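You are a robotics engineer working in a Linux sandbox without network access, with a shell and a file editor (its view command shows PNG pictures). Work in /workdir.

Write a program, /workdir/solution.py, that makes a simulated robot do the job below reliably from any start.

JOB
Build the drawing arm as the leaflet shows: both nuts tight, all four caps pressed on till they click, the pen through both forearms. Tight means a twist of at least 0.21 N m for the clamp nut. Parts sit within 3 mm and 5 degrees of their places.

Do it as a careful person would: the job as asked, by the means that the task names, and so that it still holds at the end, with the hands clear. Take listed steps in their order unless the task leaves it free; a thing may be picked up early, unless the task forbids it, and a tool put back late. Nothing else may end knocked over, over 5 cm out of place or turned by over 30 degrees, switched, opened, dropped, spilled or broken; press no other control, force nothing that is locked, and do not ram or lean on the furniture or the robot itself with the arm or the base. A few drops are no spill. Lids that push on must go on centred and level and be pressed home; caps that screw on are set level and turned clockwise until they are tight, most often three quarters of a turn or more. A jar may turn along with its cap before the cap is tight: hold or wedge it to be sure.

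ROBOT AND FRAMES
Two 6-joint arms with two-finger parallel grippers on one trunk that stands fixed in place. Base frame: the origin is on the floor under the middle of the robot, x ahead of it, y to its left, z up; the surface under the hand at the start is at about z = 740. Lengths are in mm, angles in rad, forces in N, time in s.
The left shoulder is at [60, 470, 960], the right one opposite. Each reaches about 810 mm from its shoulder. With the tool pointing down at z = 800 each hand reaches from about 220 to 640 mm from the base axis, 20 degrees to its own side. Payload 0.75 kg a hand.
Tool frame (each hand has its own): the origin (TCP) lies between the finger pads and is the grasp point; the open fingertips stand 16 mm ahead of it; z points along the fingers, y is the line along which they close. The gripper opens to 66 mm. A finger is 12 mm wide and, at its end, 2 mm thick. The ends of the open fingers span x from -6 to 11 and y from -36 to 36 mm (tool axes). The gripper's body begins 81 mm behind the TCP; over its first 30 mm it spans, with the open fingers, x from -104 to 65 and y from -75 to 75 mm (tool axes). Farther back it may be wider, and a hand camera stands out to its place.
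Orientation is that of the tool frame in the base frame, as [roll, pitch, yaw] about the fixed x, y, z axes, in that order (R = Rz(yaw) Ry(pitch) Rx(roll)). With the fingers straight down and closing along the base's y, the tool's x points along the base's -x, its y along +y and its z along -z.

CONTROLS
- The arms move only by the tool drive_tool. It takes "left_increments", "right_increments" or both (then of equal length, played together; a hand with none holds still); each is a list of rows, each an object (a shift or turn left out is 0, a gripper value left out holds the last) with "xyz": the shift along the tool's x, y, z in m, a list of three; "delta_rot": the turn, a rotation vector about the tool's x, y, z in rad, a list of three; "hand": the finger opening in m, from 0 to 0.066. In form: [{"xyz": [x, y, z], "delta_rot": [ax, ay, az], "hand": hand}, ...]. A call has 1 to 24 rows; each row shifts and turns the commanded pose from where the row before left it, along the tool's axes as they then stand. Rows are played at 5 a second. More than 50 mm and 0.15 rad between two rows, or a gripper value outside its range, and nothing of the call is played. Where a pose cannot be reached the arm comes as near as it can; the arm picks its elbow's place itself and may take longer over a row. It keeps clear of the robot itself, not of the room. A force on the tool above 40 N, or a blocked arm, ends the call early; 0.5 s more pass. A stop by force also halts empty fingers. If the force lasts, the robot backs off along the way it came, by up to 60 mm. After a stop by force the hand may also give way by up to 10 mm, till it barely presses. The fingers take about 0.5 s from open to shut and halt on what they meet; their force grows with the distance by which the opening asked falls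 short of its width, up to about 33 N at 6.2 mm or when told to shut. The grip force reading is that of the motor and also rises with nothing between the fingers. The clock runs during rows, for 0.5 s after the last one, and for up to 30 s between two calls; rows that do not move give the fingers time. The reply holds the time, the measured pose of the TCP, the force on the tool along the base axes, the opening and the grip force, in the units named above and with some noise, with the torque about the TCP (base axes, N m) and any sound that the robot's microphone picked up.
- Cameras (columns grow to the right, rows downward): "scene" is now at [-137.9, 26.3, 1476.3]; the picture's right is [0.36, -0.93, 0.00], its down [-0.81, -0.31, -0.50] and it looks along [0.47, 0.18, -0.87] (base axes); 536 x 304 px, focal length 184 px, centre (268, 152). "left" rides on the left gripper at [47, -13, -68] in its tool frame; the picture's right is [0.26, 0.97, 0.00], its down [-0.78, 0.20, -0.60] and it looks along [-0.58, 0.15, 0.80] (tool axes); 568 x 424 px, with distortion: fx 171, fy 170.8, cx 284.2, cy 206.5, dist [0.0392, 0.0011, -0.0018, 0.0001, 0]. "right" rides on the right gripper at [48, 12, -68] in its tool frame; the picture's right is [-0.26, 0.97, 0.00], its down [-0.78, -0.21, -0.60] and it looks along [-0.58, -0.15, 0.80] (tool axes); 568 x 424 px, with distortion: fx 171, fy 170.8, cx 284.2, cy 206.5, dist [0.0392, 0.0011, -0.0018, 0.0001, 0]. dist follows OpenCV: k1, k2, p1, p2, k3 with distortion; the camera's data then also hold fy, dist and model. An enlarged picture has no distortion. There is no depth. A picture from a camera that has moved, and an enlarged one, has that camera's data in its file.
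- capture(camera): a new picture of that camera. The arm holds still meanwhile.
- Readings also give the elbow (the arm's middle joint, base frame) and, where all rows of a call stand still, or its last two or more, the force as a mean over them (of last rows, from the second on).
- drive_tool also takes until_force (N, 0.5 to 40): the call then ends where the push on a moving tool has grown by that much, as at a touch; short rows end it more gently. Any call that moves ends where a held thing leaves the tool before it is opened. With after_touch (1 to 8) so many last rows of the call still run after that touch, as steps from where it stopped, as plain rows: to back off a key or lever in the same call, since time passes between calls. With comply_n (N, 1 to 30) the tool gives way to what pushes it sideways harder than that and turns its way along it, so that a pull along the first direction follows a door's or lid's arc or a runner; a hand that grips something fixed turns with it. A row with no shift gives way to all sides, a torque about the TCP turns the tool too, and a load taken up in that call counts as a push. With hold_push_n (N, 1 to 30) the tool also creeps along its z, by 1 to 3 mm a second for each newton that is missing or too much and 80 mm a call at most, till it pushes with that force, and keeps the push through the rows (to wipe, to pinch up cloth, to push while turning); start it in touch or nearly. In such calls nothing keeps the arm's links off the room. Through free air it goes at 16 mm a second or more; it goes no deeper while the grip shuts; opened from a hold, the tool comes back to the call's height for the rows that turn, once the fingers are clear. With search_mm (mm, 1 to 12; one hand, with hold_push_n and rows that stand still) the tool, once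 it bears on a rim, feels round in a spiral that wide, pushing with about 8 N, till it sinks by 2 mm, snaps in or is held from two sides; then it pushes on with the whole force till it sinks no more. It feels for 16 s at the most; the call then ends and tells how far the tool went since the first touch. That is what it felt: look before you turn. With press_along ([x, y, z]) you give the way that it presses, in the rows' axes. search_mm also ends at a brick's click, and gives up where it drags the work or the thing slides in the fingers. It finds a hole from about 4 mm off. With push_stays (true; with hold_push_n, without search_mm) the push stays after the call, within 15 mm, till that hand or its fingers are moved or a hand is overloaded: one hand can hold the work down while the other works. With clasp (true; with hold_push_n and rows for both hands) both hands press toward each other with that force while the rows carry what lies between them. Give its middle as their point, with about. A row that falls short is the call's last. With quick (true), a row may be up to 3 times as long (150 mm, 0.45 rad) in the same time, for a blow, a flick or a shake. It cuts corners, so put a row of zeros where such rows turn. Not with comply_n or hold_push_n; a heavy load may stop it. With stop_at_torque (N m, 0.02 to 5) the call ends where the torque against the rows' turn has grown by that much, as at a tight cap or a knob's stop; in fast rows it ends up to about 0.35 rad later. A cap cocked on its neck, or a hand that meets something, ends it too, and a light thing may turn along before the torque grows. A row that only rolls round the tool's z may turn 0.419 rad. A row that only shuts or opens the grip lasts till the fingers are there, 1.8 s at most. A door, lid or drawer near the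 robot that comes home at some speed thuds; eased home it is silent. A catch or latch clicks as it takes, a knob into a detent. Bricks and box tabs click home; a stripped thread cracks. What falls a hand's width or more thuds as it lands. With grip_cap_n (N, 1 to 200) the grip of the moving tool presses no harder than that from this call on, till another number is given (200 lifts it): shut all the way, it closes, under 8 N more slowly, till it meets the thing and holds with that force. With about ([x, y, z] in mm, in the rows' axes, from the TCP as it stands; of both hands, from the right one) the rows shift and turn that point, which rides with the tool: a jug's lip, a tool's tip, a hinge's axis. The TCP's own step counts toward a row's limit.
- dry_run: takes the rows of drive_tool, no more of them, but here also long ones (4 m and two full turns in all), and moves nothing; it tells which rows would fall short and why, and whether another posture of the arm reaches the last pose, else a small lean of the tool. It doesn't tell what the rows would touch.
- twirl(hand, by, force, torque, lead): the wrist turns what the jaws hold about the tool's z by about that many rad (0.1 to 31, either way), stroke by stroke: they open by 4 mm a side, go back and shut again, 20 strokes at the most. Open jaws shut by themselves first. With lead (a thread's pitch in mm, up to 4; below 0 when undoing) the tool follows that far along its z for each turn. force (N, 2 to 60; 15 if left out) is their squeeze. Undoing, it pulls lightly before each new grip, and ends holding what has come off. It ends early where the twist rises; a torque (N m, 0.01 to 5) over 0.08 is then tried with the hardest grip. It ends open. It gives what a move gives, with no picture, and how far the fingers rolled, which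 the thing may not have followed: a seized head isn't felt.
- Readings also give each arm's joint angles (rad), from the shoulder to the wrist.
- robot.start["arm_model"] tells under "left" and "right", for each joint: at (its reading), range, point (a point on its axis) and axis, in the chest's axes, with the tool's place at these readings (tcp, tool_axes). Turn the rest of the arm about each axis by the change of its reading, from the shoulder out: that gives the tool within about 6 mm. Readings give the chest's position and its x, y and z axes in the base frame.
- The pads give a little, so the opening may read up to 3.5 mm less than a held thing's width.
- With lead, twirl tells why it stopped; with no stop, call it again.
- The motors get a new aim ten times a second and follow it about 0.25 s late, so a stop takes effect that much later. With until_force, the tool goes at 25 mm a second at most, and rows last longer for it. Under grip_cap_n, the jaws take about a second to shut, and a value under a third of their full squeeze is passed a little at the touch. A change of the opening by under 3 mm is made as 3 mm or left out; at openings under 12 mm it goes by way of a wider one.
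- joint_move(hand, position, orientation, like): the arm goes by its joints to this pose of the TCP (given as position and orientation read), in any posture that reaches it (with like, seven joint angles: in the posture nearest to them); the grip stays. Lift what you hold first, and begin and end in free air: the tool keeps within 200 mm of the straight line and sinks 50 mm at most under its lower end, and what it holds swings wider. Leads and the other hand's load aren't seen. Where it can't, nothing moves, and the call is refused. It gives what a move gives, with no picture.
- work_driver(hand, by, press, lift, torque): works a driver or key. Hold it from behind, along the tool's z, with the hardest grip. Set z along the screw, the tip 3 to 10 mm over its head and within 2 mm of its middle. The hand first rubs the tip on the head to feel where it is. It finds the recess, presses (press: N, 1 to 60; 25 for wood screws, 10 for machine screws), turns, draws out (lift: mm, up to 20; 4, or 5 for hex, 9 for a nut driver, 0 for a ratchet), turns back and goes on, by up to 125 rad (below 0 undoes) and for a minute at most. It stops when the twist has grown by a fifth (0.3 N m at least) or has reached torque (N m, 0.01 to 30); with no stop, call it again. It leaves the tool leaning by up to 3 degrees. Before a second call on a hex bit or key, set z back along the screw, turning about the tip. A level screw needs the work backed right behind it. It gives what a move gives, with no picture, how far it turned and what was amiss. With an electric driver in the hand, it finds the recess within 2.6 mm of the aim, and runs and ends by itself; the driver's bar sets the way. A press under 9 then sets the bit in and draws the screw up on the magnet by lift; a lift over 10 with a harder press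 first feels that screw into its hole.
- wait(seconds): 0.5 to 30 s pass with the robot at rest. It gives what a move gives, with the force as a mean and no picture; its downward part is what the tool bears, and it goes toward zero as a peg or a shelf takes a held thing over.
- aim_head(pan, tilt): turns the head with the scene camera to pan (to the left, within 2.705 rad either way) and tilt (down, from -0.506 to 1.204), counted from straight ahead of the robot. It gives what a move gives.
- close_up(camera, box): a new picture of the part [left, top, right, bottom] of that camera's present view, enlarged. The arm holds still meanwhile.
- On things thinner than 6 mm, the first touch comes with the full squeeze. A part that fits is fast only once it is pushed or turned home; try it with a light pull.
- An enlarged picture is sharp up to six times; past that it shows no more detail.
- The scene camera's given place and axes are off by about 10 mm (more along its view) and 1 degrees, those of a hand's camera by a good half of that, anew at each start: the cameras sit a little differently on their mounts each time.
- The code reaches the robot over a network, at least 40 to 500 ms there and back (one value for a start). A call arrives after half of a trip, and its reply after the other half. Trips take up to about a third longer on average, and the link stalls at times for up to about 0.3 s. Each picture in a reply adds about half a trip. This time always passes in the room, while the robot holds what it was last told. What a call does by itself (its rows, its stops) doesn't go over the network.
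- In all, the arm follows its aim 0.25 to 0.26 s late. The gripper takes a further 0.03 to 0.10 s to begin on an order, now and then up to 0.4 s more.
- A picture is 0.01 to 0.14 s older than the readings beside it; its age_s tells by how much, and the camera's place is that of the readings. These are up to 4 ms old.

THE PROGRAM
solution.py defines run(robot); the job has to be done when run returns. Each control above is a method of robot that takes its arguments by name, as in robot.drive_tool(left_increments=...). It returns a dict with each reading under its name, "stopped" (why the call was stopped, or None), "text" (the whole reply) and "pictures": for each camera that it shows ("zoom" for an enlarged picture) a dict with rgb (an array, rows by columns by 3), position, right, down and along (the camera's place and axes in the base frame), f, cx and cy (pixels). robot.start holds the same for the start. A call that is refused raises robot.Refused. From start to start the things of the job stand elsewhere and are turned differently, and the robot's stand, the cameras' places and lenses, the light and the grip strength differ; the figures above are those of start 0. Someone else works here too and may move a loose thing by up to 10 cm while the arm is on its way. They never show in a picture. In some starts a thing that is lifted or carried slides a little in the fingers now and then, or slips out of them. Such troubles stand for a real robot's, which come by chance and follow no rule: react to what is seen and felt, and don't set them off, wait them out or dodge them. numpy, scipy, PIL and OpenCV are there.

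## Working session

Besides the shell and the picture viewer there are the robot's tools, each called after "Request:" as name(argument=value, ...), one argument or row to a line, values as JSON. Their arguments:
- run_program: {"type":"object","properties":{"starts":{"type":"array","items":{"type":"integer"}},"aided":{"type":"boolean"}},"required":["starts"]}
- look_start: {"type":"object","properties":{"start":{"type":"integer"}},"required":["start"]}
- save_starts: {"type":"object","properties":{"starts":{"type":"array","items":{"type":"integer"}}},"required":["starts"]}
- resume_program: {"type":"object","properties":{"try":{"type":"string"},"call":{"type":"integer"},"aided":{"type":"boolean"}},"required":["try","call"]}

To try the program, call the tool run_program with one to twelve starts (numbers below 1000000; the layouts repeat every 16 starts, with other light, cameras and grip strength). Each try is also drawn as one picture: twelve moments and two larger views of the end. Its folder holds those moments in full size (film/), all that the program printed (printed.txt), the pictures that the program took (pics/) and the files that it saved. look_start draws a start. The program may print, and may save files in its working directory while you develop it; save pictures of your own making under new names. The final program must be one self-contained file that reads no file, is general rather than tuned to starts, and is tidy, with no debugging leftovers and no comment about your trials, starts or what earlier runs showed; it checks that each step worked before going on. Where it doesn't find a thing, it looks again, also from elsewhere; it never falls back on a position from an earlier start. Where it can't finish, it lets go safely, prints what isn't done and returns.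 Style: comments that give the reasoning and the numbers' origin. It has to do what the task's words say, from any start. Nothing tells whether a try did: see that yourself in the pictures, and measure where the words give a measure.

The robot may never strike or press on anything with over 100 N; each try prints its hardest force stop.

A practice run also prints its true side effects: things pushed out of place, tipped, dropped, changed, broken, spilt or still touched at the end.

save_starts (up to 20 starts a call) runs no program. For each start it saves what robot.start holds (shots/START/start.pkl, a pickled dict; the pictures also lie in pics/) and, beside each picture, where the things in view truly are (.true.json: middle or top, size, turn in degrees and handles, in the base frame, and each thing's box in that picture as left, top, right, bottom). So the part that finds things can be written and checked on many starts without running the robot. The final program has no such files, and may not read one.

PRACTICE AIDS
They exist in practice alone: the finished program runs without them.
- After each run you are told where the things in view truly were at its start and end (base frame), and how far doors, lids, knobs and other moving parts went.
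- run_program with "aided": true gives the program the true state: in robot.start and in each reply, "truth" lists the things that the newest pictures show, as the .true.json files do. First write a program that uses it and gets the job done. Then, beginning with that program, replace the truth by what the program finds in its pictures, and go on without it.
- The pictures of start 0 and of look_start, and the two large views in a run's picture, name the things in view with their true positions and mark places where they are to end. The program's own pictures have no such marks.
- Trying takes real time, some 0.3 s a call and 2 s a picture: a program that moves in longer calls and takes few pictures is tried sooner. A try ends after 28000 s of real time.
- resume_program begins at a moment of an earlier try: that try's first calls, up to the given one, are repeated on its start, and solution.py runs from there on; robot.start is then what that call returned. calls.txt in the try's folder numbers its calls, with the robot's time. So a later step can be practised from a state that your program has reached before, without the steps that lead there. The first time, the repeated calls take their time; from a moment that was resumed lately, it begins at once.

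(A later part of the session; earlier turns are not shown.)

```bash
cd /workdir && cat src/h_work.py
```

```text
# ----------------------------------------------------------------------------------------------
# Handling: looking, picking up, putting down.
# ----------------------------------------------------------------------------------------------

class Bench:
    """Both arms and the cameras, with what they know of the table."""

    def __init__(self, robot):
        self.link = Link(robot)
        self.arms = [Arm(self.link, 'left'), Arm(self.link, 'right')]
        self.world = self.lens = self.eye = self.gain = None
        self.busy = None  # the arm that is not parked

    # ------------------------------------------------------------------------------ getting ready

    def park_angles(self, arm):
        return arm.angles_for(shift(280, arm.sign * 500, 1030) @ DOWN)  # out of the scene camera's way

    def set_up(self, _):
        """Finds the base, calibrates both arms on it, and finds the parts."""
        for arm in self.arms:
            arm.sync(self.park_angles(arm))
        base = self.find_base()
        sightings = []
        for arm in self.arms:
            gains = []
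            for angles in calibration_poses(arm, base, 10):
                arm.swing_to(angles, rest=2)
                view = arm.look(at(base, BASE.corners), 20)
                seen, share, information = sight_base(view, base, 1)
                if share > 0.6:
                    sightings.append((arm, view.angles, inv(view.pose) @ seen, information))
                    gains.append(mat_gain(view, seen))
            if len(gains) < 6:
                raise Trouble(f'the {arm.side} hand does not see the base')
            arm.gain = np.median(np.vstack(gains), 0)
            arm.swing_to(self.park_angles(arm))
        self.world = World(solve_calibration(self.arms, sightings, base)[0])
        self.survey(first=True)

    def scene_close_up(self, box):
        return self.link.call('close_up', camera='scene', box=box)['pictures']['zoom']

    def find_base(self):
        """The base's rough pose: the teal patch of its size."""
        for pan in (-0.1, 0.35, -0.55):
            self.link.call('aim_head', pan=pan, tilt=0.87)
            self.lens = self.link.call('capture', camera='scene')['pictures']['scene']
            wide = View(self.lens, self.lens['rgb'].mean() / self.lens['rgb'].mean((0, 1)))
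            for outline in cv2.findContours(wide.painted(TEAL), cv2.RETR_EXTERNAL, cv2.CHAIN_APPROX_NONE)[0]:
                (x, y), sides, angle = cv2.minAreaRect(wide.on_level(outline[:, 0], MAT + 10)[:, :2].astype(np.float32))
                if abs(max(sides) - 235) < 45 and abs(min(sides) - 200) < 40:
                    view = View(self.scene_close_up(zoom_box(self.lens, at(inv(wide.pose), [[x, y, MAT]]), 150)))
                    seen, share, _ = sight_base(view, flat(x, y, MAT, wrap(rad(angle), np.pi / 2)), 0.5)
                    if share > 0.6:
                        return flat(*view.on_level(view.project(seen[:3, 3]), MAT), yaw_of(seen))
        raise Trouble('the base is not to be seen')

    def survey(self, first=False):
        """Finds the base and the loose parts in a mosaic of enlarged pictures from the head's camera."""
        self.park()
        world, wide = self.world, View(self.lens)
        field = [(x, y, 0) for x in (-270, 260) for y in (-620, 500)] + [(130, -370, 120)]
        pixel = wide.project(at(world.mat, field))
        low, high, tile = pixel.min(0).clip(0, wide.size), pixel.max(0).clip(0, wide.size), wide.size // 5
        steps = [np.linspace(a, b - t, int(np.ceil((b - a) / (t - 3)))).astype(int) for a, b, t in zip(low, high, tile)]
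        view = View(stitch([self.scene_close_up(np.r_[corner, corner + tile].tolist()) for corner in itertools.product(*steps)]))
        if first:
            # The base and the mat, whose place the hands have measured, tell where this camera truly is.
            seen = sight_base(view, world.base, 0.5)[0]
            seen = fit([(view, shape, np.eye(4), ()) for shape in (BASE, MAT_SHAPE)], seen, (10, 10, 10, 0.02, 0.02, 0.02),
                       (12, 8, 4, 3))[0]
            self.gain, self.eye = np.median(mat_gain(view, seen), 0), world.base @ inv(seen) @ view.pose
            wide.pose, wide.gain = self.eye, self.gain
            world.leaflet = find_leaflet(wide, world.mat)
        view.pose, view.gain = self.eye, self.gain
        if not first:
            world.move_base(max((slide(view, BASE, world.base @ turn(Z * yaw), 115) for yaw in np.arange(-14, 15) * 0.05), key=score_of)[1])
            pose = fit([(view, BASE, np.eye(4), world.riders())], world.base, (20, 20, 0.1, 1e-4, 1e-4, 0.2), (16, 12, 8, 4, 3))[0]
            note('survey', view, [(BASE, pose)], pose[:2, 3], np.degrees(yaw_of(pose)))
            world.move_base(flat(*pose[:2, 3], MAT, yaw_of(pose)))
        world.parts = [part for part in world.parts if part.seated] + find_parts(view, world)
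        if first:
            world.stands = {part.kind: flat(*part.pose[:3, 3], yaw_of(part.pose)) for part in world.parts if part.kind.stand}

    # ------------------------------------------------------------------------------ getting about

    def park(self):
        if self.busy:
            self.travel(self.busy, self.busy.pose_at(self.park_angles(self.busy)))
            self.busy = None

    def outline(self, arm):
        """Points on the hand and on what it holds, in the tool's frame."""
        points = [PALM_POINTS, finger_points(round(arm.opening))[::-3]]
        return np.vstack(points + ([at(arm.load[1], arm.load[0].shape.edges[::4, :3])] if arm.load else []))

    def travel(self, arm, goal, clear=10, margin=10, **options):
        """Up, across and down again, no higher than needed, so that what slips does not fall far."""
        if arm.strain(goal) > 1.6 or goal[2, 2] > -0.4:
            raise Trouble(f'the {arm.side} hand cannot get there')
        if self.busy is not arm:
            self.park()
            self.busy = arm
        if self.link.calls > arm.synced + 25 and not arm.load:
            with contextlib.suppress(Trouble):
                arm.sync(arm.chain.inverse(arm.aim))
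        terrain, points, start = Terrain(self.world, *(arm.load or [])[:1]), self.outline(arm), arm.pose
        for height in np.arange(min(start[2, 3], goal[2, 3]), 1040, 15):
            a, b = arm.raised(start, height), arm.raised(goal, height)
            across = arm.arc(arm.angles_for(a), arm.angles_for(b))
            stops = np.array([arm.angles_for(a)] + across)
            checks = np.vstack([stops] + [stops[:-1] + share * np.diff(stops, axis=0) for share in (1 / 3, 2 / 3)])
            if all(terrain.room(at(arm.pose_at(angles), points), margin) > clear for angles in checks):
                break
        up, down = arm.line(start, a, 12), arm.line(b, goal, 12)
        arm.follow(up + up[-1:] + across + across[-1:] + down, **options)
        if (np.abs(arm.angles - down[-1]) > [0.012, 0.03, 0.04, 0.02, 0.02, 0.02]).any():  # far more than friction explains
            say('resync', (arm.angles - down[-1]) * 1000 / [1, 1, 1, 57.3, 57.3, 57.3], arm.bias * 1000 / [1, 1, 1, 57.3, 57.3, 57.3])
            arm.bias = np.zeros(6)
            arm.sync(arm.aim_for(down[-1], 0))

    def viewpoint(self, arm, tool, clear, points):
        """A pose near a tool pose, at least so many mm over it, from which the hand's camera sees these points."""
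        terrain, outline, best = Terrain(self.world, *(arm.load or [])[:1]), self.outline(arm), (-np.inf, None)
        sideways = [np.zeros(3)] + [r * turn(Z * k * np.pi / 4)[:3, 0] for r in (18, 36) for k in range(8)]
        for rise, side in itertools.product((0, 15, 35, 60), sideways):
            pose = frame(side + (clear + rise) * Z) @ tool
            eye = at(inv(pose), (pose @ arm.mount)[:3, 3])
            local = at(inv(pose), points)
            seen = at(inv(arm.mount), local)
            shown = (np.abs(seen[:, :2]) < seen[:, 2:] * [1.2, 0.95]).all(1) & (seen[:, 2] > 45)
            shown &= ~fingers_shape(round(arm.opening)).hides(local, eye, 2.0)
            if arm.load:
                shown &= ~arm.load[0].shape.hides(at(inv(arm.load[1]), local), at(inv(arm.load[1]), eye), 2.0)
            score = shown.mean() - (rise + norm(side)) / 300 - 3 * max(arm.strain(pose) - 1, 0) - 2 * near_trunk(pose)
            if score > best[0] and terrain.room(at(pose, outline), 5) > 6:
                best = score, pose
        return arm.raised(tool, tool[2, 3] + clear + 80) if best[1] is None else best[1]

    # ------------------------------------------------------------------------------ loose parts

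    def inspect(self, arm, part, tool):
        """Looks at a loose part from near a tool pose and corrects its pose."""
        kind, world = part.kind, self.world
        points = at(part.pose, part.shape.edges[::7, :3])
        self.travel(arm, self.viewpoint(arm, tool, 35, points), rest=2)
        for margin in (12, 110):
            view = arm.look(points, margin)
            view.blockers = view.blockers if margin < 50 else [(fingers_shape(round(arm.opening)), view.tool, 2.0)]
            near = sorted((patch for patch in patches(view, world, kind) if not claimed(view, world, patch, world.akin(part))),
                          key=lambda patch: norm(patch.pixel - view.project(part.middle)))
            score, pose = recognise(view, world, kind, [part.pose], [part])
            if score < 0.85 or kind in (SHAFT_CAP, ELBOW_CAP):
                score, pose = max([(score, pose)] + [identify(view, world, kind, patch, [part]) for patch in near[:2]], key=score_of)
            note('inspect', view, [(part.shape, pose)], kind.name, score, gap(part.pose, pose))
            if score > (0.55 if kind is SERVO else 0.65):  # black on black shows few edges
                part.pose = pose
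                if kind in STAND_DEPTH and kind in world.stands and norm(gap(world.stands[kind], pose)[:3]) < 6:
                    world.stands[kind] = flat(*pose[:3, 3], yaw_of(pose))
                return margin < 50
        world.refuted.append((kind, part.middle))
        raise Trouble(f'the {kind.name} is not where it was')

    def take(self, part, move):
        """Closes the hand on a part."""
        arm, grasp, tool = move.arm, move.grasp, move.take.tool
        above = np.clip(at(part.pose, part.shape.corners)[:, 2].max() - at(tool, PAD)[2], 0, 12) + 9
        self.travel(arm, shift(z=above + 8) @ tool, opening=move.take.opening)
        arm.settle(shift(z=above) @ tool, 1.4)
        arm.descend(tool)
        before = arm.pose
        arm.grip(0)
        say('grip', arm.opening, 'miss', gap(tool, before), gap(before, arm.pose))
        if abs(arm.opening + 1.2 - grasp.width) > 2.5:
            raise Trouble(f'the fingers missed the {part.kind.name}')
        # The pads centre the part and square it up; the rest stays as it was when they shut.
        held = inv(arm.pose) @ move.take.pose
        line = held[:3, :3] @ grasp.tool[:3, 1]
        middle = at(held, grasp.middle)
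        held = frame(middle * [1, 0, 1]) @ swing(line, Y) @ frame(-middle) @ held
        arm.load, arm.gripped = (part, held), arm.opening

    def lift(self, arm, height, **options):
        pose = arm.pose
        arm.glide(arm.raised(pose, pose[2, 3] + height), step=5, **options)

    def measure_load(self, arm, views):
        """Fits the held part's pose in the hand; between the pads it can only slide along them and turn about their line."""
        part, held = arm.load
        view, pad = views[0], views[0].tool @ frame(PAD)
        offset = frame(-PAD) @ held
        sights = [(view, part.shape, offset, ()) for view in views]

        def fitted(start, spread, prior):
            pose = fit(sights, start, spread, (12, 8, 4, 3), prior)[0]
            return likeness(view, part.kind, pose @ offset, ()), pose

        def slid(turned, down, reach):
            start = shift(z=-down) @ pad @ turn(Y * turned) @ offset
            return slide(view, part.shape, start, reach, level=False)[1] @ inv(offset)

        # A short part's tilt is known better from how it lay than from a picture, unless the picture plainly says otherwise.
        long = part.kind in (UPPER_ARM, FOOTED, PLAIN)
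        found = [fitted(start, (1.5, 0.3, 1.5, 0.004, 0.04 if long else 0.005, 0.02), pad) for start in (pad, slid(0, 0, 4))]
        turns, fair = [0], max(found, key=score_of)[0]
        if fair < (0.85 if part.kind.fold < 24 else 0.8):  # it may have slid or swung; a cap may have been mistaken end for end
            turns += [k * turned for turned in (0.12, 0.3, 0.5, 0.75, 1) for k in (1, -1)] + [np.pi] * bool(part.shape.mouths)
        for turned, down in itertools.product(turns, (0, 6)):
            score, pose = fitted(slid(turned, down, 10), (8, 0.3, 8, 0.004, 0.2 if long or len(turns) > 1 else 0.005, 0.02), pad)
            found.append((score - 0.05, pose))
        score, pose = max(found, key=score_of)
        note('load', view, [(part.shape, pose @ offset)], part.kind.name, score, twist(inv(pad) @ pose), max(found[:2], key=score_of)[0])
        if score < (0.45 if part.kind is SERVO else 0.58):
            raise Trouble(f'the {part.kind.name} is not in the hand as it should be')
        arm.load = part, inv(view.tool) @ pose @ offset

    def release(self, arm, opening, height=25):
        part, held = arm.load
        part.pose, arm.load, arm.gripped = arm.pose @ held, None, None
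        self.lift(arm, height, opening=opening, wait=4)

    def put_down(self, arm, pose, opening):
        """Sets the held part down on the table, the mat, the base or its stand."""
        part = arm.load[0]
        depth = STAND_DEPTH.get(part.kind, 0) * (tilt_of(pose) < 0.1)
        self.travel(arm, shift(z=depth + 18) @ pose @ inv(arm.load[1]), rest=2)
        self.measure_load(arm, [arm.look(at(arm.pose @ arm.load[1], part.shape.corners), 12)])
        tool = pose @ inv(arm.load[1])
        self.check_room(arm, tool)
        if depth:
            if not self.insert(arm, tool, depth):
                raise Trouble(f'the {part.kind.name} does not go onto its stand')
        else:
            arm.settle(shift(z=7) @ tool, 2.5)
            arm.descend(shift(z=-1) @ tool)
        self.release(arm, opening)

    def check_room(self, arm, tool):
        """The loaded hand's pose differs from the planned one by as much as the part has moved in the fingers."""
        terrain = Terrain(self.world, arm.load[0])
        say('room', arm.strain(tool), terrain.room(at(tool, PALM_POINTS), 5), terrain.room(at(tool, finger_points(round(arm.opening + 1.2))), 1))
        if (arm.strain(tool) > 1.22 or terrain.room(at(tool, PALM_POINTS), 5) < 2
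                or terrain.room(at(tool, finger_points(round(arm.opening + 1.2))), 1) < -2):
            raise Trouble(f'the {arm.load[0].kind.name} has turned in the hand')

    # ------------------------------------------------------------------------------ close fits

    def insert(self, arm, tool, entry, home=0.0, light=False):
        """Lowers the held part onto a pin or into a pocket that it meets at a height (entry) over its seat.

        The arm's scatter is as large as the play, so the part often lands on the rim; it is then rubbed
        about until it drops in. A light touch neither turns it in the fingers nor drags the base.
        """
        kind, point = arm.load[0].kind, arm.load[1][:3, 3]
        self.travel(arm, shift(z=entry + 15) @ tool, clear=3, margin=2)
        arm.settle(shift(z=entry + 7) @ tool, 1.2, point)
        for size in (2.3, 2.3, 3.5, 3.5, None):
            if self.feel_down(arm, shift(z=home) @ tool, point, entry - home, light) < 1.8:
                return True
            miss = arm.miss(tool, point)
            if size:
                arm.rub(point, miss[:2] * (-miss[2] > entry - 1.5), size, 0.02 if kind in (SERVO, SLATE, BAR) else 0.045)
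                say('rubbed', -arm.miss(tool, point)[:3], arm.push)
        # It may be home after all, and have slid in the fingers.
        self.measure_load(arm, [arm.look(at(arm.pose @ arm.load[1], kind.shape.corners), 8)])
        return at(arm.pose, arm.load[1][:3, 3])[2] - at(tool, point)[2] < home + 1.8

    def feel_down(self, arm, tool, point, free=np.inf, light=False):
        """Sinks toward a pose by small steps until something holds the hand up. Returns how high over the pose.

        Down to the height free nothing can touch yet, and the wrist keeps putting the aim right.
        light: stop at about 2 N, which is too little to read, so that the hand's lag alone must tell.
        """
        usual, lag, miss = np.median(arm.idle_pushes), 0.0, arm.miss(tool, point)
        idle = np.clip(arm.idle_pushes[-1], usual, usual + 1.5)
        for _ in range(40):
            height = -miss[2]
            # Through free air the push reads within 2 N of its usual value, and the hand lags by a millimetre.
            if height < (1.8 if lag > 1 else 0.7) or arm.push > idle + (1 if lag > 2.2 else 3.2) or light and lag > 2.8:
                break
            depth = height - free + 3 if free + 1 < height < free + 4 else np.clip(5 + idle - arm.push, 2, 4)
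            depth = min(depth, max(height + 0.3, 1.5) if light else height + 1.5)
            arm.sink(depth, point, 0.6 * miss * (height > free + 1))
            miss = arm.miss(tool, point)
            short = depth - (height + miss[2])
            lag = 0.0 if short < 1 else lag + short
            say('sunk', -miss[:3], 'lag', lag, 'push', arm.push - idle)
        return -miss[2]

    # ------------------------------------------------------------------------------ after a mishap

    def free_hand(self, arm):
        """Leaves a hand empty and clear of everything."""
        part, arm.gripped = arm.load and arm.load[0], None
        if part and arm.opening > 2.5 and part.kind in STAND_DEPTH and part.kind in self.world.stands:
            stands = [self.world.stands[part.kind] @ alike for alike in part.kind.alike]
            cost, stand = min(((stance_cost(arm, stand @ inv(arm.load[1])), stand) for stand in stands), key=score_of)
            with contextlib.suppress(Trouble):
                if cost < np.inf:
                    return self.put_down(arm, stand, arm.opening + 14)
        self.let_go(arm)

    def let_go(self, arm):
        """Frees a hand, whatever it holds and however: it feels its way down onto a free spot before it opens."""
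        if arm.load and arm.opening > 2.5:
            with contextlib.suppress(Trouble):  # failing that, the part is set down where the hand is
                self.carry_aside(arm)
            tip = at(arm.pose, 16 * Z)
            self.feel_down(arm, shift(z=self.world.level(tip) + 3 - tip[2]) @ arm.pose, PAD)
        arm.load = None
        self.lift(arm, 40, opening=min(arm.opening + 12, 66), wait=4, grip_cap_n=200)

    def carry_aside(self, arm):
        """Takes the held part over a free spot, high enough for it to hang from the fingers by one end."""
        part = arm.load[0]
        self.lift(arm, 30)
        terrain, hang = Terrain(self.world, part), 2 * part.kind.radius
        choices = (free_spots(self.arms, self.world, terrain, part, nowhere, int(reach))
                   for reach in np.linspace(part.kind.radius + 20, 10, 5))
        tools = [frame(spot + 3 * Z) @ turn(Z * yaw) @ frame(axes=arm.pose[:3, :3]) @ shift(z=-16)
                 for spot in next(filter(None, choices), []) for yaw in np.arange(12) * np.pi / 6]
        if tools:
            tool = min(tools, key=lambda tool: arm.strain(shift(z=hang) @ tool) + arm.strain(tool)
                       + (terrain.room(at(tool, PALM_POINTS), 7) < 4) * 9)
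            self.travel(arm, shift(z=hang) @ tool, clear=hang)
            arm.drop_in(shift(z=hang - 6) @ tool, 0.5)
```

```bash
cd /workdir && sed -n 1,280p src/i_build.py
```

```text
# ----------------------------------------------------------------------------------------------
# Building: the leaflet's steps, and how each part is brought to its seat.
# ----------------------------------------------------------------------------------------------

CAPS, FOREARMS = (SHAFT_CAP, ELBOW_CAP), (FOOTED, PLAIN)
PITCH = 1.25   # of the studs' thread, from how far a nut sinks in a turn
TIGHT = 0.37   # N m as read: the job's 0.21, the joint's friction, and a third to spare
STROKE = 5.8   # rad, nearly all that the last joint has
MOST_FAILURES, MOST_CALLS = 6, 1900  # of one task, and in all: twice what the job takes without a mishap


class Step:
    """One part's place: its pose on the part that carries it (None: the base).

    entry: how high over that place the two first meet. home: how high the part stops when merely let down.
    """

    def __init__(self, name, kind, carrier, pose, entry, home=0.0):
        self.name, self.kind, self.carrier, self.pose, self.entry, self.home = name, kind, carrier, pose, entry, home
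        self.part = None


def leaflet():
    """The steps in the leaflet's order. Heights follow from the parts' sizes."""
    sides = (('left', 1), ('right', -1))
    servos = [Step(f'{name} servo', SERVO, None, flat(*POCKET * [1, k], 10), 12) for name, k in sides]
    slate = Step('slate', SLATE, None, flat(SLATE_X, 0, 10, np.pi / 2), 4)
    bar = Step('clamp bar', BAR, None, flat(STUD[0], 0, 46, np.pi / 2), 23)
    nuts = [Step(f'{name} nut', NUT, None, flat(*STUD * [1, k], 54), 15, 7.5) for name, k in sides]
    left, right = uppers = [Step(f'{name} upper arm', UPPER_ARM, servo, flat(SHAFT_X, 0, 38, k * rad(135)), 22)
                            for (name, k), servo in zip(sides, servos)]
    shaft_caps = [Step(f'{name} shaft cap', SHAFT_CAP, servo, flat(SHAFT_X, 0, 52), 8, 2.5) for (name, _), servo in zip(sides, servos)]
    layers = [Step('right ring', RING, right, flat(UPPER, 0, 8), 28), Step('footed forearm', FOOTED, left, flat(UPPER, 0, 8), 28),
              Step('left ring', RING, left, flat(UPPER, 0, 18), 18), Step('plain forearm', PLAIN, right, flat(UPPER, 0, 18), 18)]
    elbow_caps = [Step(f'{name} elbow cap', ELBOW_CAP, upper, flat(UPPER, 0, 28), 8, 3.5) for (name, _), upper in zip(sides, uppers)]
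    pen = Step('pen', PEN, None, flat(0, 0, 16), 60)
    return servos + [slate, bar] + nuts + uppers + shaft_caps + layers + elbow_caps + [pen]


class Builder(Bench):
    def __init__(self, robot):
        super().__init__(robot)
        self.steps = leaflet()
        self.done = set()
        self.tasks = [('find the kit', self.set_up, None), ('bring the base within reach', self.bring_base_near, None)]
        nuts = [step for step in self.steps if step.kind is NUT]
        for step in self.steps:
            if step.kind is PEN:
                self.tasks += [(f'line up the {other.name}', self.line_up, other) for other in self.steps if other.kind in FOREARMS]
            self.tasks.append((f'fit the {step.name}', self.fit_part, step))
            if step.kind in CAPS:
                self.tasks.append((f'press the {step.name} home', self.press_again if step.kind is SHAFT_CAP else self.pinch, step))
            if step in nuts:
                self.tasks.append((f'run the {step.name} down', self.run_down, step))
            if step in nuts[1:]:  # both are down before either is tightened, so that the bar lies level
                self.tasks += [(f'tighten the {nut.name}', self.tighten, nut) for nut in nuts[::-1]]

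    def built(self, kind):
        return [step.part for step in self.steps if step.kind is kind and step.part]

    def unseat(self, step):
        step.part.seated, step.part = False, None
        self.done -= {name for name, _, other in self.tasks if other is step}

    def seat(self, step):
        """Where a step's part belongs, as things stand: straight under the point where it enters."""
        pose = (step.carrier.part.pose if step.carrier else self.world.base) @ step.pose
        place, yaw = at(pose, step.entry * Z) - step.entry * Z, yaw_of(pose)
        if step.kind in (*FOREARMS, PEN):
            # The forearms meet where the circles round the two elbows cross, on the slate's side.
            left, right = (at(upper.pose, [UPPER, 0, 18]) for upper in self.built(UPPER_ARM))
            meeting = (left + right) / 2 + cross(Z, unit(left - right)) * math.sqrt(FORE ** 2 - norm(left - right) ** 2 / 4)
            if step.kind is PEN:  # its cone swings each forearm to that point
                return flat(*meeting[:2], place[2])
            yaw = angle_about(Z, X, meeting - place)
        if step.carrier and step.carrier.kind is UPPER_ARM:
            # An upper arm droops by a degree or two on its shaft, and its pin leans with it. A push leans it further,
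            # which jams a part that leans less than the pin and frees one that leans more.
            return frame(place) @ turn(cross(Z, pose[:3, 2]) + rad(1.5) * pose[:3, 1]) @ turn(Z * yaw)
        return flat(*place, yaw)

    # ------------------------------------------------------------------------------ making room

    def bring_base_near(self, _):
        """Slides the base to where both hands reach all of it, as far as the mat and the stands allow."""
        world, (x, y) = self.world, self.world.mat[:2, 3]
        goal = flat(np.clip(402, x - 120, x), np.clip(0, y - 85, y + 87), MAT, yaw_of(world.mat))
        way = [moved(world.base, gap(world.base, goal) * share) for share in np.linspace(0, 1, 9)]

        def swept(points, margin):
            return np.any([(np.abs(at(inv(pose), points)[:, :2]) < np.array([117.5, 100]) + margin + 12).all(1) for pose in way], 0)

        for part in world.loose():
            if not part.kind.stand and swept(at(part.pose, part.shape.corners), 0).any():
                move = self.fetch(part, lambda: plan_stopover(self.arms, world, part, [], swept)[1])
                self.put_down(move.arm, move.put.pose, move.put.opening)
                part.pose = move.stopover
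        self.drag_base(goal)

    def drag_base(self, goal):
        """Grips the base across a pocket and slides it slowly."""
        world, choices = self.world, []
        for arm, lean, yaw in itertools.product(self.arms, rad(np.arange(-45, 46, 5)), (0, np.pi)):
            hold = flat(POCKET[0] - 12, arm.sign * POCKET[1], 18, yaw) @ turn(Y * lean) @ DOWN @ frame(-PAD)
            choices.append((stance_cost(arm, world.base @ hold) + stance_cost(arm, goal @ hold), arm, hold))
        cost, arm, hold = min(choices, key=score_of)
        if cost == np.inf:
            raise Trouble('the base is out of reach')
        self.travel(arm, shift(z=60) @ world.base @ hold, opening=42, rest=2)
        self.measure_base(arm)
        arm.settle(shift(z=16) @ world.base @ hold, 2)
        arm.descend(world.base @ hold)
        arm.grip(0)
        arm.glide(goal @ hold, step=5, rest=2)
        pose = arm.pose @ inv(hold)
        world.move_base(flat(*pose[:2, 3], MAT, yaw_of(pose)))
        self.lift(arm, 60, opening=42, wait=4)
        self.measure_base(arm)

    def measure_base(self, arm):
        self.fit_base([arm.look(at(self.world.base, [POCKET[0], 0, 20])[None], 80)], at(self.world.base, [POCKET[0], 0, 20]))

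    def fit_base(self, views, point, load=()):
        """Finds the base, which slides at a touch, anew. It is fitted turning about the point that matters most."""
        world, known, offset = self.world, self.world.base, frame(-point) @ self.world.base
        for reach, yaws in ((8, [0]), (35, np.arange(-7, 8) * 0.04)):
            starts = [frame(point) @ turn(Z * yaw) @ offset for yaw in yaws]
            world.move_base(max((slide(views[0], BASE, start, reach, [*load, *world.riders()]) for start in starts), key=score_of)[1])
            blockers = [*load] + [(part.shape, part.pose, 1.0) for part in world.parts
                                  if norm(part.middle - point) < 170 and not (self.busy.load and self.busy.load[0] is part)]
            pose, share, _ = fit([(view, BASE, offset, blockers) for view in views], world.base @ inv(offset),
                                 (5, 5, 0.7, 0.004, 0.004, 0.08), (12, 8, 4, 3))
            note('base', views[0], [(BASE, pose @ offset, blockers)], share, gap(known, pose @ offset))
            world.move_base(pose @ offset if share > 0.55 else known)
            if share > 0.55:
                return
        raise Trouble('the base is not where it was')

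    # ------------------------------------------------------------------------------ fetching

    def fetch(self, part, plan, needless=lambda: False, lift=14):
        """Looks at a part, plans with what the look showed, and picks it up. Returns the move."""
        move = plan()
        for _ in range(4):
            # Where the far view allows no plan, a close one may.
            arm, tool = (move.arm, move.take.tool) if move else self.vantage(part)
            before = part.pose
            sharp = self.inspect(arm, part, tool)
            if sharp and needless():
                return None
            move = plan()
            if move and sharp and move.arm is arm and norm(at(before, part.kind.middle) - part.middle) < 25:
                self.take(part, move)
                if lift:
                    self.lift(arm, lift)
                return move
        raise Trouble(f'no way was found to take the {part.kind.name}')

    def vantage(self, part):
        """An arm and a pose of its hand to look at a part from."""
        poses = [frame(part.middle + 25 * Z) @ turn(Z * yaw) @ turn(Y * lean) @ DOWN
                 for yaw in np.arange(12) * np.pi / 6 for lean in (-0.8, -0.4, 0, 0.4, 0.7)]
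        return min(itertools.product(self.arms, poses), key=lambda choice: min(stance_cost(*choice), 9 + choice[0].strain(choice[1])))

    def plan_for(self, step, part):
        """The next move for a part: straight to its seat, or to a stopover where that is much the easier."""
        seats = [self.seat(step)]
        move = plan_carry(self.arms, Terrain(self.world, part), part, seats)
        if move is None or move.cost > 2.2:
            cost, stopover = plan_stopover(self.arms, self.world, part, seats)
            if stopover and (move is None or cost - stopover.cost < move.put.cost + move.grasp.cost - 0.5):
                return stopover
        return move

    def choose(self, step):
        """Of the loose parts of a kind, one that is in the way at the seat, or else the one on the seat's side."""
        if not any(part.kind is step.kind for part in self.world.loose()):
            self.search(step.kind)
        place = self.seat(step)[:3, 3]
        side = np.sign(at(inv(self.world.base), place)[1])
        return max((part for part in self.world.loose() if part.kind is step.kind),
                   key=lambda part: side * part.middle[1] + 2000 * (norm((part.middle - place)[:2]) < part.kind.radius + 10))

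    def search(self, kind):
        """Looks with the hands' cameras for a part that the head's camera has not found, round the base first."""
        world = self.world
        for x, y in [(60, 70), (60, -70), (-90, 90), (-90, -90), (170, 70), (170, -70),
                     (100, 290), (-110, 290), (100, -290), (-110, -290), (-20, 480), (-20, -480), (230, 320), (230, -320)]:
            spot = Part(kind, world.base @ shift(x, y, 70))
            arm, tool = self.vantage(spot)
            self.travel(arm, arm.raised(tool, MAT + 170), opening=66, rest=2)
            view = arm.look(spot.middle[None] * [1, 1, 0] + MAT * Z, 120)
            others = world.akin(spot)
            found = [identify(view, world, kind, patch) for patch in patches(view, world, kind) if not claimed(view, world, patch, others)]
            found = [(score, pose) for score, pose in found if score > (0.55 if kind is SERVO else 0.65)]
            note('search', view, [(kind.shape, pose) for _, pose in found], kind.name, [score for score, _ in found])
            if found:
                return world.parts.append(Part(kind, max(found, key=score_of)[1]))
        raise Trouble(f'no {kind.name} is to be seen')

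    def fit_part(self, step):
        part = self.choose(step)
        for _ in range(5):
            # A part that is found in its place may stay, but a shaft cap is pressed on in the same grip.
            move = self.fetch(part, lambda: self.plan_for(step, part), lambda: step.kind is not SHAFT_CAP and self.in_place(step, part))
            if move:
                say('move', move.arm.side, move.stopover is None, round(move.cost, 2), 'lean', np.degrees(np.arcsin(move.put.tool[2, 0])), move.grasp.middle, move.take.opening, move.put.opening)
                if move.stopover is not None:
                    self.put_down(move.arm, move.put.pose, move.put.opening)
                    part.pose = move.stopover
                    continue
                self.assemble(step, move)
            part.seated, step.part = True, part
            return
        raise Trouble(f'the {part.kind.name} could not be turned the right way')

    # ------------------------------------------------------------------------------ fitting together

    def measure_seat(self, arm, step, views):
        """Fits the base, then the part that carries the seat, each turning about the seat so that it is found best."""
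        world, held = self.world, (arm.load or [])[:1]
        load = [(arm.load[0].shape, views[0].tool @ arm.load[1], 1.0)] if arm.load else []
        self.fit_base(views, self.seat(step)[:3, 3] + step.entry * Z, load)
        if step.carrier:
            part = step.carrier.part
            blockers = load + world.blockers(part.middle, part, *held)
            offset = frame(-self.seat(step)[:3, 3] - step.entry * Z) @ part.pose
            start = slide(views[0], part.shape, part.pose, 5, blockers)[1]
            pose, share, _ = fit([(view, part.shape, offset, blockers) for view in views], start @ inv(offset), (2, 2, 0.5, 0.01, 0.01, 0.05))
            note('carrier', views[-1], [(part.shape, pose @ offset, blockers)], share, gap(part.pose, pose @ offset), np.degrees(tilt_of(pose @ offset)))
            part.pose = pose @ offset

    def aim(self, step, move):
        """Brings the held part near its seat and measures both from there. Returns the tool's pose for seating it."""
        arm, boxy = move.arm, step.kind in (SERVO, SLATE, BAR)
        for _ in range(2):
            seat = self.seat(step)
            joint = at(seat, step.kind.shape.edges[::9, :3] * [1, 1, 0] + step.entry * Z if boxy else
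                       [(4 * math.cos(a), 4 * math.sin(a), step.entry - d) for a in np.arange(8) * np.pi / 4 for d in (0, 4, 8)])
            self.travel(arm, self.viewpoint(arm, self.tool_for(arm, step, move), step.entry + 12, joint), rest=3)
            points = np.vstack([joint, at(arm.pose @ arm.load[1], step.kind.shape.corners)])
            near = points if boxy else np.vstack([joint, at(arm.pose @ arm.load[1], [(0, 0, 0), (0, 0, 12)])])
            views = [arm.look(points, 40), arm.look(near, 11)]
            self.measure_load(arm, views[::-1])
            self.measure_seat(arm, step, views)
            if norm(gap(seat, self.seat(step))[:2]) < 9:  # else the seat is outside the closer picture
                break
        tool = self.tool_for(arm, step, move)
        self.check_room(arm, tool)
        return tool

    def tool_for(self, arm, step, move):
        tools = [self.seat(step) @ alike @ inv(arm.load[1]) for alike in step.kind.alike]
        return min(tools, key=lambda tool: norm(gap(tool, move.put.tool)[3:]))

    def assemble(self, step, move):
        arm = move.arm
        part, snaps = arm.load[0], self.link.count('snap')
        for _ in range(4):
            on_pin = step.carrier and step.carrier.kind is UPPER_ARM  # 3 N there lever the shaft cap off
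            if (self.insert(arm, self.aim(step, move), step.entry, step.home, light=on_pin)
                    and (step.kind is not SHAFT_CAP or self.press(arm, snaps))):
                break
        else:
            raise Trouble(f'the {step.name} does not go on')
        self.release(arm, move.put.opening, 30)
        self.check(arm, step, part)

    def check(self, arm, step, part):
        """Looks whether a part that was just let go sits in its place."""
        views = [arm.look(at(part.pose, part.shape.corners), margin) for margin in (45, 15)]
        self.measure_seat(arm, step, views)
        seat, blockers = self.seat(step), self.world.blockers(part.middle, part)
        # Once free it may have sunk on, so the fit starts both from where it was let go and from its seat.
        starts = [part.pose, min((seat @ shift(z=step.home * (step.kind is not SHAFT_CAP)) @ alike for alike in step.kind.alike),
                                 key=lambda pose: norm(gap(pose, part.pose)[3:]))]
        poses = [refine(views[1:], part.kind, slide(views[1], part.shape, start, 4, blockers)[1], blockers, 2, 0.03) for start in starts]
        score, part.pose = max(((likeness(views[1], part.kind, pose, blockers), pose) for pose in poses), key=score_of)
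        note('after', views[1], [(part.shape, part.pose, blockers)], score, part.pose[:3, 3] - seat[:3, 3], np.degrees([tilt_of(part.pose), wrap(yaw_of(part.pose) - yaw_of(seat), 2 * np.pi / part.kind.fold)]))
        if step.kind is not SHAFT_CAP and not (score > (0.45 if step.kind in (SERVO, PEN) else 0.62) and self.in_place(step, part)):
```

```bash
cd /workdir && sed -n 281,560p src/i_build.py; cat t/dbg.py t/main1.py
```

```text
            raise Trouble(f'the {step.name} is not in its place')

    def in_place(self, step, part):
        """Whether a part is on its seat. The fits leave it under a millimetre of play, so one that has missed lies
        far too high or far aside; the limits are the camera's errors. A slate that has missed rests on a 4 mm guide."""
        seat = self.seat(step)
        off = part.pose[:3, 3] - seat[:3, 3]
        yaw = abs(wrap(yaw_of(part.pose) - yaw_of(seat), 2 * np.pi / step.kind.fold)) * (step.kind.fold < 24)
        if step.kind is SLATE and at(part.pose, part.shape.corners)[:, 2].max() > seat[2, 3] + 6 + 2.6:
            return False
        return (norm(off[:2]) < (3.5 if step.kind is PEN else 5) and -4 < off[2] < step.home + 3 and tilt_of(part.pose) < rad(6)
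                and yaw < rad(7))

    def press(self, arm, snaps):
        """Presses the held cap, harder by steps, until it clicks."""
        push, steps = arm.winding(3.5, arm.load[1][:3, 3]), 0
        while steps < 9 and self.link.count('snap') == snaps:
            arm.nudge([push * k / 2 for k in (1, 2)], rest=2)
            steps += 1
            say('press', steps, arm.pose[:3, 3], arm.push, self.link.count('snap') - snaps)
        arm.nudge([-push * steps * k / 2 for k in (1, 2)])
        return self.link.count('snap') > snaps

    def all_clicked(self):
        """Whether every cap that is on has clicked: one snaps as it goes home, and pops as it comes loose."""
        return self.link.count('snap') - self.link.count('pop') >= len(self.built(SHAFT_CAP) + self.built(ELBOW_CAP))

    def suspects(self, step):
        """The other caps that are on and may be the loose one."""
        return [other for name, _, other in self.undone() if name.startswith('press') and other.part and other is not step]

    def press_again(self, step):
        """Presses a shaft cap that has been levered loose back home, where it sits."""
        if self.all_clicked() or not step.part:
            return
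        part, snaps = step.part, self.link.count('snap')
        self.unseat(step)
        # It is held high up, so that the fingertips do not come down on the upper arm.
        move = self.fetch(part, lambda: plan_move(self.arms, Terrain(self.world, part), part.kind, *[[shift(z=3) @ part.pose]] * 2), lift=0)
        say('loose cap at', part.pose[:3, 3] - self.seat(step)[:3, 3])
        on_shaft = self.in_place(step, part)
        clicked = on_shaft and self.press(move.arm, snaps)
        self.release(move.arm, move.put.opening, 30)
        part.pose = shift(z=-3) @ part.pose
        if not (clicked or on_shaft and self.suspects(step)):
            raise Trouble(f'the {step.name} does not click')
        part.seated, step.part = True, part
        self.done.add(f'fit the {step.name}')

    def pinch(self, step):
        """Presses an elbow cap home between the fingers. A push from above would lever the upper arm off its shaft."""
        if self.all_clicked():
            return
        self.park()
        arm, tool = plan_pinch(self.arms, self.world, step.carrier.part)
        ready, bias, snaps = tool @ shift(z=-STAND_OFF), arm.bias, self.link.count('snap')
        high = shift(z=PINCH_HEIGHT - ready[2, 3]) @ ready
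        say('pinch', arm.side, tool[:3, 3], np.degrees(arm.angles_for(tool)).tolist(), tool[:3, 2] * 10)
        arm.sync(arm.angles_for(high))
        try:
            arm.glide(shift(z=20) @ ready, opening=66, grip_cap_n=200)
            arm.settle(ready, 2)
            tool = self.sight_elbow(arm, step) @ tool
            arm.glide(tool, step=5, rest=2)
            for _ in range(2):
                arm.point_at(tool)
                arm.grip(0, rows=7)
                say('pinched', arm.opening, arm.miss(tool, PAD)[:3], self.link.count('snap') - snaps)
                note('pinch', arm.look(at(tool, PAD)[None], 40), [])
                arm.grip(66)
                if self.link.count('snap') > snaps:
                    return
            if not self.suspects(step):
                self.world.failed.append(ready)
                raise Trouble(f'the {step.name} does not click')
        finally:
            arm.glide(ready, step=6, opening=66, wait=3)
            say('backed', arm.miss(ready, PAD)[:3])
            arm.glide(high)
            arm.bias = bias
            arm.sync(self.park_angles(arm))

    def sight_elbow(self, arm, step):
        """The shift by which the camera finds an elbow away from where it was expected in this unusual posture."""
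        upper, cap = step.carrier.part, step.part
        cap.pose = upper.pose @ step.pose @ shift(z=step.home)
        view = arm.look(np.vstack([at(part.pose, part.shape.corners) for part in (upper, cap)]), 8)
        pivot = frame(at(upper.pose, [UPPER, 0, STACK / 2]))
        sights = [(view, other.part.shape, inv(pivot) @ other.part.pose, self.world.blockers(other.part.middle, other.part))
                  for other in self.steps if step.carrier in (other, other.carrier) and other.part]
        starts = [slide(view, shape, pivot @ offset, 8, blockers, level=False)[1] @ inv(offset) for _, shape, offset, blockers in sights]
        pose, share, _ = max((fit(sights, start, (3, 3, 3, 0.004, 0.004, 0.004), (12, 8, 4, 3), pivot) for start in starts), key=lambda found: found[1])
        caps = [refine([view], cap.kind, shift(z=z) @ pose @ inv(pivot) @ cap.pose, (), 2) for z in (-3.5, -1.5, 0, 1.5)]
        score = max(likeness(view, cap.kind, found, ()) for found in caps)
        note('elbow', view, [(shape, pose @ offset, blockers) for _, shape, offset, blockers in sights], share, score, gap(pivot, pose))
        if score < 0.55:
            self.unseat(step)
        if share < 0.35 or not step.part:
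            raise Trouble(f'the {step.name} is not where it was')
        return frame(pose[:3, 3] - pivot[:3, 3])

    def line_up(self, step):
        """Swings a forearm that has crept round its pin back, until its far hole is within reach of the pen's cone."""
        part = step.part
        for _ in range(4):
            arm, tool = self.vantage(Part(RING, part.pose @ shift(x=60)))
            points = at(part.pose, part.shape.edges[::7, :3])
            self.travel(arm, self.viewpoint(arm, tool, 50, points), opening=66, rest=2)
            view = arm.look(points, 35)
            self.fit_base([view], part.middle)
            blockers = self.world.blockers(part.middle, part)
            slid = sorted((slide(view, part.shape, part.pose @ turn(Z * yaw), 2, blockers) for yaw in np.arange(-20, 21) * 0.03), key=score_of)
            poses = [refine([view], part.kind, pose, blockers) for pose in [part.pose] + [pose for _, pose in slid[-2:]]]
            score, part.pose = max(((likeness(view, part.kind, pose, blockers), pose) for pose in poses), key=score_of)
            askew = wrap(yaw_of(self.seat(step)) - yaw_of(part.pose))
            note('forearm', view, [(part.shape, part.pose, blockers)], score, np.degrees(askew), part.pose[:3, 3] - self.seat(step)[:3, 3])
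            if score > 0.5 and abs(askew) < rad(1.9):
                return
            move = score > 0.5 and plan_move(self.arms, Terrain(self.world, part), part.kind, [part.pose], [part.pose @ turn(Z * askew)])
            if not move:
                break
            self.take(part, move)
            move.arm.glide(move.put.pose @ inv(move.arm.load[1]), step=3, rest=2)
            self.release(move.arm, move.put.opening, 30)
        raise Trouble(f'the {step.name} is askew')

    # ------------------------------------------------------------------------------ the nuts

    def over_nut(self, arm, nut):
        """The hand's pose with its axis through a nut, as upright as the arm's reach allows, wound back for a stroke."""
        middle = at(nut.pose, [0, 0, 9])
        outward = unit((middle - arm.chain.shoulder) * [1, 1, 0])
        for lean in rad(np.arange(0, 25, 0.5)):
            pose = frame(middle) @ turn(cross(outward, Z) * lean) @ DOWN @ shift(z=-12 - 10 * lean)
            if arm.chain.stretch(frame(-arm.offset) @ pose) < STRETCH + 3:
                break
        return arm.pose_at(np.r_[arm.angles_for(pose)[:5], -arm.chain.clockwise * STROKE / 2])

    def measure_nut(self, arm, step):
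        """How high a nut is over its seat. Its place also tells how the base has crept; after more than a little, that is looked at."""
        part = step.part
        for again in (True, False):
            view = arm.look(at(part.pose, part.shape.corners), 14)
            blockers = self.world.blockers(part.middle, part)
            starts = [slide(view, part.shape, shift(z=z) @ part.pose, 6)[1] for z in (0, -3)]
            poses = [refine([view], NUT, start, blockers, 4, 0.01, (16, 12, 8, 4, 3)) for start in starts]
            score, pose = max(((likeness(view, NUT, pose, blockers), pose) for pose in poses), key=score_of)
            off = pose[:3, 3] - self.seat(step)[:3, 3]
            note('nut', view, [(part.shape, pose)], score, off, np.degrees(pose[:2, 2]))
            if score > 0.55 and norm(off[:2]) < (2.5 if again else 4) and off[2] < 12:
                self.world.move_base(shift(*off[:2]) @ self.world.base)
                part.pose = flat(*pose[:3, 3])
                return off[2]
            if again:
                self.measure_base(arm)
        self.unseat(step)
        raise Trouble(f'the {step.name} is not on its stud')

    def reach_nut(self, step):
        """Brings the nearer hand round a nut, open and centred. Returns the arm and the nut's height."""
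        arm = min(self.arms, key=lambda arm: norm(arm.chain.shoulder - step.part.middle))
        above = shift(z=18) @ self.over_nut(arm, step.part)
        if self.busy is not arm or norm(gap(arm.pose, above) / [15, 15, 15, 0.2, 0.2, 0.2]) > 1:
            self.travel(arm, above, opening=42, rest=2)
        height = self.measure_nut(arm, step)
        tool = self.over_nut(arm, step.part)
        arm.settle(shift(z=9) @ tool, 1.4, 12 * Z)
        arm.descend(tool, 12 * Z)
        say('reach', arm.miss(tool, 12 * Z)[:3], 'lean', np.degrees(np.arccos(-tool[2, 2])))
        return arm, height

    def leave_nut(self, arm):
        """Opens and rises before rolling back: the hand sags during a stroke, and would sweep the base along."""
        self.lift(arm, 20, opening=42, wait=4, grip_cap_n=200)
        arm.roll(-STROKE / 2 - arm.wrist)

    def run_down(self, step):
        """Turns a nut down stroke by stroke, with a light grip that gives where the two axes differ."""
        for _ in range(14):
            arm, height = self.reach_nut(step)
            arm.grip(0, grip_cap_n=8, rows=6)
            stopped, turned = arm.wind(STROKE, 0.4, 0.1)
            self.leave_nut(arm)
            step.part.pose = shift(z=-PITCH * turned / (2 * np.pi)) @ step.part.pose
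            if stopped and height - PITCH * turned / (2 * np.pi) < 1.2:
                return
        raise Trouble(f'the {step.name} does not go down')

    def tighten(self, step):
        """Turns a nut slowly with the full grip, and then by hairs, until the wrist stands still under the twist."""
        for _ in range(3):
            arm, height = self.reach_nut(step)
            if height > 2:
                break
            arm.grip(0)
            tight = False
            for _ in range(14):
                if tight or arm.wrist > STROKE / 2 - 0.6:
                    break
                if arm.wind(0.45, 0.02, 0.3 - np.clip(arm.torque - 0.05, 0, 0.2))[0]:
                    tight = self.strain_nut(arm)
            self.leave_nut(arm)
            if tight:
                return
        self.done.discard(f'run the {step.name} down')
        raise Trouble(f'the {step.name} is not tight')

    def strain_nut(self, arm):
        """Winds the wrist up like a spring (15 N m / rad) against a nut. Returns whether the nut has borne the twist."""
        for _ in range(5):
            before = arm.wrist
            arm.roll(np.clip((TIGHT + 0.03 - arm.torque) / 15, 0.005, 0.02), 0.007)
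            say('strain', arm.torque, np.degrees(arm.wrist - before))
            if arm.torque > TIGHT:
                return True
        return False

    # ------------------------------------------------------------------------------ the whole job

    def undone(self):
        return [task for task in self.tasks if task[0] not in self.done]

    def recover(self):
        """Frees the hand and takes a fresh look at the table."""
        if self.busy:
            self.world.failed.append(self.busy.pose)
            self.free_hand(self.busy)
        if 'find the kit' in self.done:
            self.survey()

    def build(self):
        """Works through the tasks in their order. One that fails is tried anew from what the cameras then show."""
        failures, muddled = collections.Counter(), False
        while self.undone() and max(failures.values(), default=0) < MOST_FAILURES and self.link.calls < MOST_CALLS:
            (name, work, step), pops = self.undone()[0], self.link.count('pop')
            try:
                if muddled:
                    self.recover()
                muddled = False
                say('TASK', name)
                work(step)
                self.done.add(name)
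                checkpoint(self, name)
            except (Trouble, ValueError, IndexError) as trouble:  # the latter two where a picture shows nothing to fit
                say('TROUBLE', name + ':', trouble, '' if isinstance(trouble, Trouble) else traceback.format_exc(limit=-3))
                print(f'Could not {name}: {trouble}.')
                failures[name] += 1
                muddled = True
            if self.link.count('pop') > pops:  # a push has levered some cap loose
                self.done -= {name for name, _, _ in self.tasks if name.startswith('press')}

    def withdraw(self):
        """Leaves both hands empty and clear of the work."""
        for _ in range(3):
            with contextlib.suppress(Trouble):
                if self.busy and self.undone():
                    self.free_hand(self.busy)
                self.park()
                return
        print('A hand could not be drawn back.')


def run(robot):
    builder = Builder(robot)
    try:
        builder.build()
    finally:
        builder.withdraw()
    undone = [name for name, _, _ in builder.undone()]
    print('Not done: ' + '; '.join(undone) + '.' if undone else 'The drawing arm is built.')
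import pickle, time, sys, os, traceback
np.set_printoptions(suppress=True,linewidth=200,precision=2)
def tw(p): return twist(p)*[1,1,1,57.3,57.3,57.3]
_call=Link.call
T0=time.time(); LIMIT=[1500,68]; OWN=[0]; CALLS=[0]; NOTES=[0]; LOGF=open('log.txt','w'); VERBOSE=[True]
def _counted(self,name,**a):
    CALLS[0]+=1; OWN[0]+=1
    if OWN[0]>LIMIT[0] or time.time()-T0>60*LIMIT[1]: raise SystemError('guard: out of calls or time')
    r=_call(self,name,**a)
    if r.get('heard'): say('HEARD',r['heard'])
    return r
Link.call=_counted
def heard(r): return str(r.get('heard') or '')
def fmt(a):
    if isinstance(a,np.ndarray) and a.shape==(6,): a=a*[1,1,1,57.3,57.3,57.3]
    if isinstance(a,(np.ndarray,list)): return '['+' '.join(f'{x:.1f}' for x in np.ravel(a))+']'
    return f'{a:.2f}' if isinstance(a,float) else str(a)
def say(*a,loud=False):
    line=f'{CALLS[0]} '+' '.join(fmt(x) for x in a); LOGF.write(line+'\n'); LOGF.flush()
    if loud: print(line)
def note(tag,view,items,*a):
    NOTES[0]+=1; im=view.rgb[...,::-1].copy()
    for it in items:
        _,px,n,o=edge_samples(view,it[0],it[1],it[2] if len(it)>2 else ())
        for p,oo in zip(px,o): cv2.circle(im,(int(round(p[0])),int(round(p[1]))),0 if len(px)>500 else 1,(255,0,255) if oo else (0,0,255),-1)
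    name=f'n{CALLS[0]:04d}_{tag}'; cv2.imwrite(name+'.jpg',cv2.rotate(im,cv2.ROTATE_180)); say(tag,*a)
class Fake:
    def __init__(s,start): s.start=start
def checkpoint(b,name):
    w=b.world
    S=dict(start={k:v for k,v in b.start0.items()},reply={k:v for k,v in b.link.reply.items() if k!='pictures'},calls=CALLS[0],
      arms=[{**{k:getattr(a,k) for k in('foot','mount','zero','bias','idle_pushes','aim','gain')},'load':a.load and (w.parts.index(a.load[0]),a.load[1])} for a in b.arms],
      bench={k:getattr(b,k) for k in('lens','eye','gain')},busy=b.busy and b.busy.side,base=w.base,mat=w.mat,
      parts=[(p.kind.name,p.pose,p.seated) for p in w.parts],stands=[(k.name,p) for k,p in w.stands.items()],
      done=b.done,sounds=b.link.sounds,steps=[(s.part and w.parts.index(s.part),0) for s in b.steps])
    pickle.dump(S,open(f'ck_{CALLS[0]}.pkl','wb')); say('CHECKPOINT',name,'t',round(b.link.reply['clock']),'cpu',round(time.process_time()))
def restore(robot,path):
    S=pickle.load(open(path,'rb')); b=Builder(Fake(S['start'])); b.link.robot=robot; b.start0=S['start']
    b.link.reply={**S['start'],**S['reply'],**(robot.start if robot else {})}; CALLS[0]=S['calls']; K={k.name:k for k in KINDS}
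    w=b.world=World(S['base']); w.mat=S['mat']; v=View(S['bench']['lens'],S['bench']['gain']); v.pose=S['bench']['eye']; w.leaflet=find_leaflet(v,w.mat)
    for n,p,s in S['parts']: w.parts.append(Part(K[n],p)); w.parts[-1].seated=s
    w.stands={K[n]:p for n,p in S['stands']}
    for a,d in zip(b.arms,S['arms']):
        for k,v in d.items(): setattr(a,k,v)
        if a.load: a.load=(w.parts[a.load[0]],a.load[1])
        if S['busy']==a.side: b.busy=a
    for k,v in S['bench'].items(): setattr(b,k,v)
    for s,(i,d) in zip(b.steps,S['steps']): s.part=(None if i is None else w.parts[i])
    b.done=set(S.get('done',()))|{'find the kit'}; b.link.sounds=list(S.get('sounds',()))
    return b
def resumed(robot):
    import glob
    if robot.start['clock']>0:
        for f in sorted(glob.glob('/workdir/runs/*/ck_*.pkl'),key=os.path.getmtime)[::-1]:
            r=pickle.load(open(f,'rb'))['reply']
            if abs(r['clock']-robot.start['clock'])<3 and norm(np.array(r['left_position'])-robot.start['left_position'])<3 and norm(np.array(r['right_position'])-robot.start['right_position'])<3:
                print('restored',f,r['clock'],robot.start['clock']); return restore(robot,f)
        raise Exception('no checkpoint')
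REC=[]
_play=Arm.play
def _recorded(self,aims,opening=None,wait=0,**o):
    _play(self,aims,opening,wait,**o); r=self.link.reply
    REC.append((CALLS[0],self.side,self.chain.inverse(self.aim),self.angles,r[self.side+'_contact_force'],r[self.side+'_moment'],r.get(self.side+'_mean force'),bool(self.load)))
Arm.play=_recorded
import atexit; atexit.register(lambda: pickle.dump(REC,open('rec.pkl','wb')))
def run(robot):
    b=Builder(robot); b.start0=dict(robot.start)
    try:
        b.build(); b.withdraw()
    except Exception: traceback.print_exc(limit=-3,file=sys.stdout)
    print('next:',[t[0] for t in b.undone()][:1],'calls',CALLS[0],'cpu',round(time.process_time()),'min',round((time.time()-T0)/60),collections.Counter(b.link.sounds).most_common())
    pickle.dump(REC,open('rec.pkl','wb'))
```

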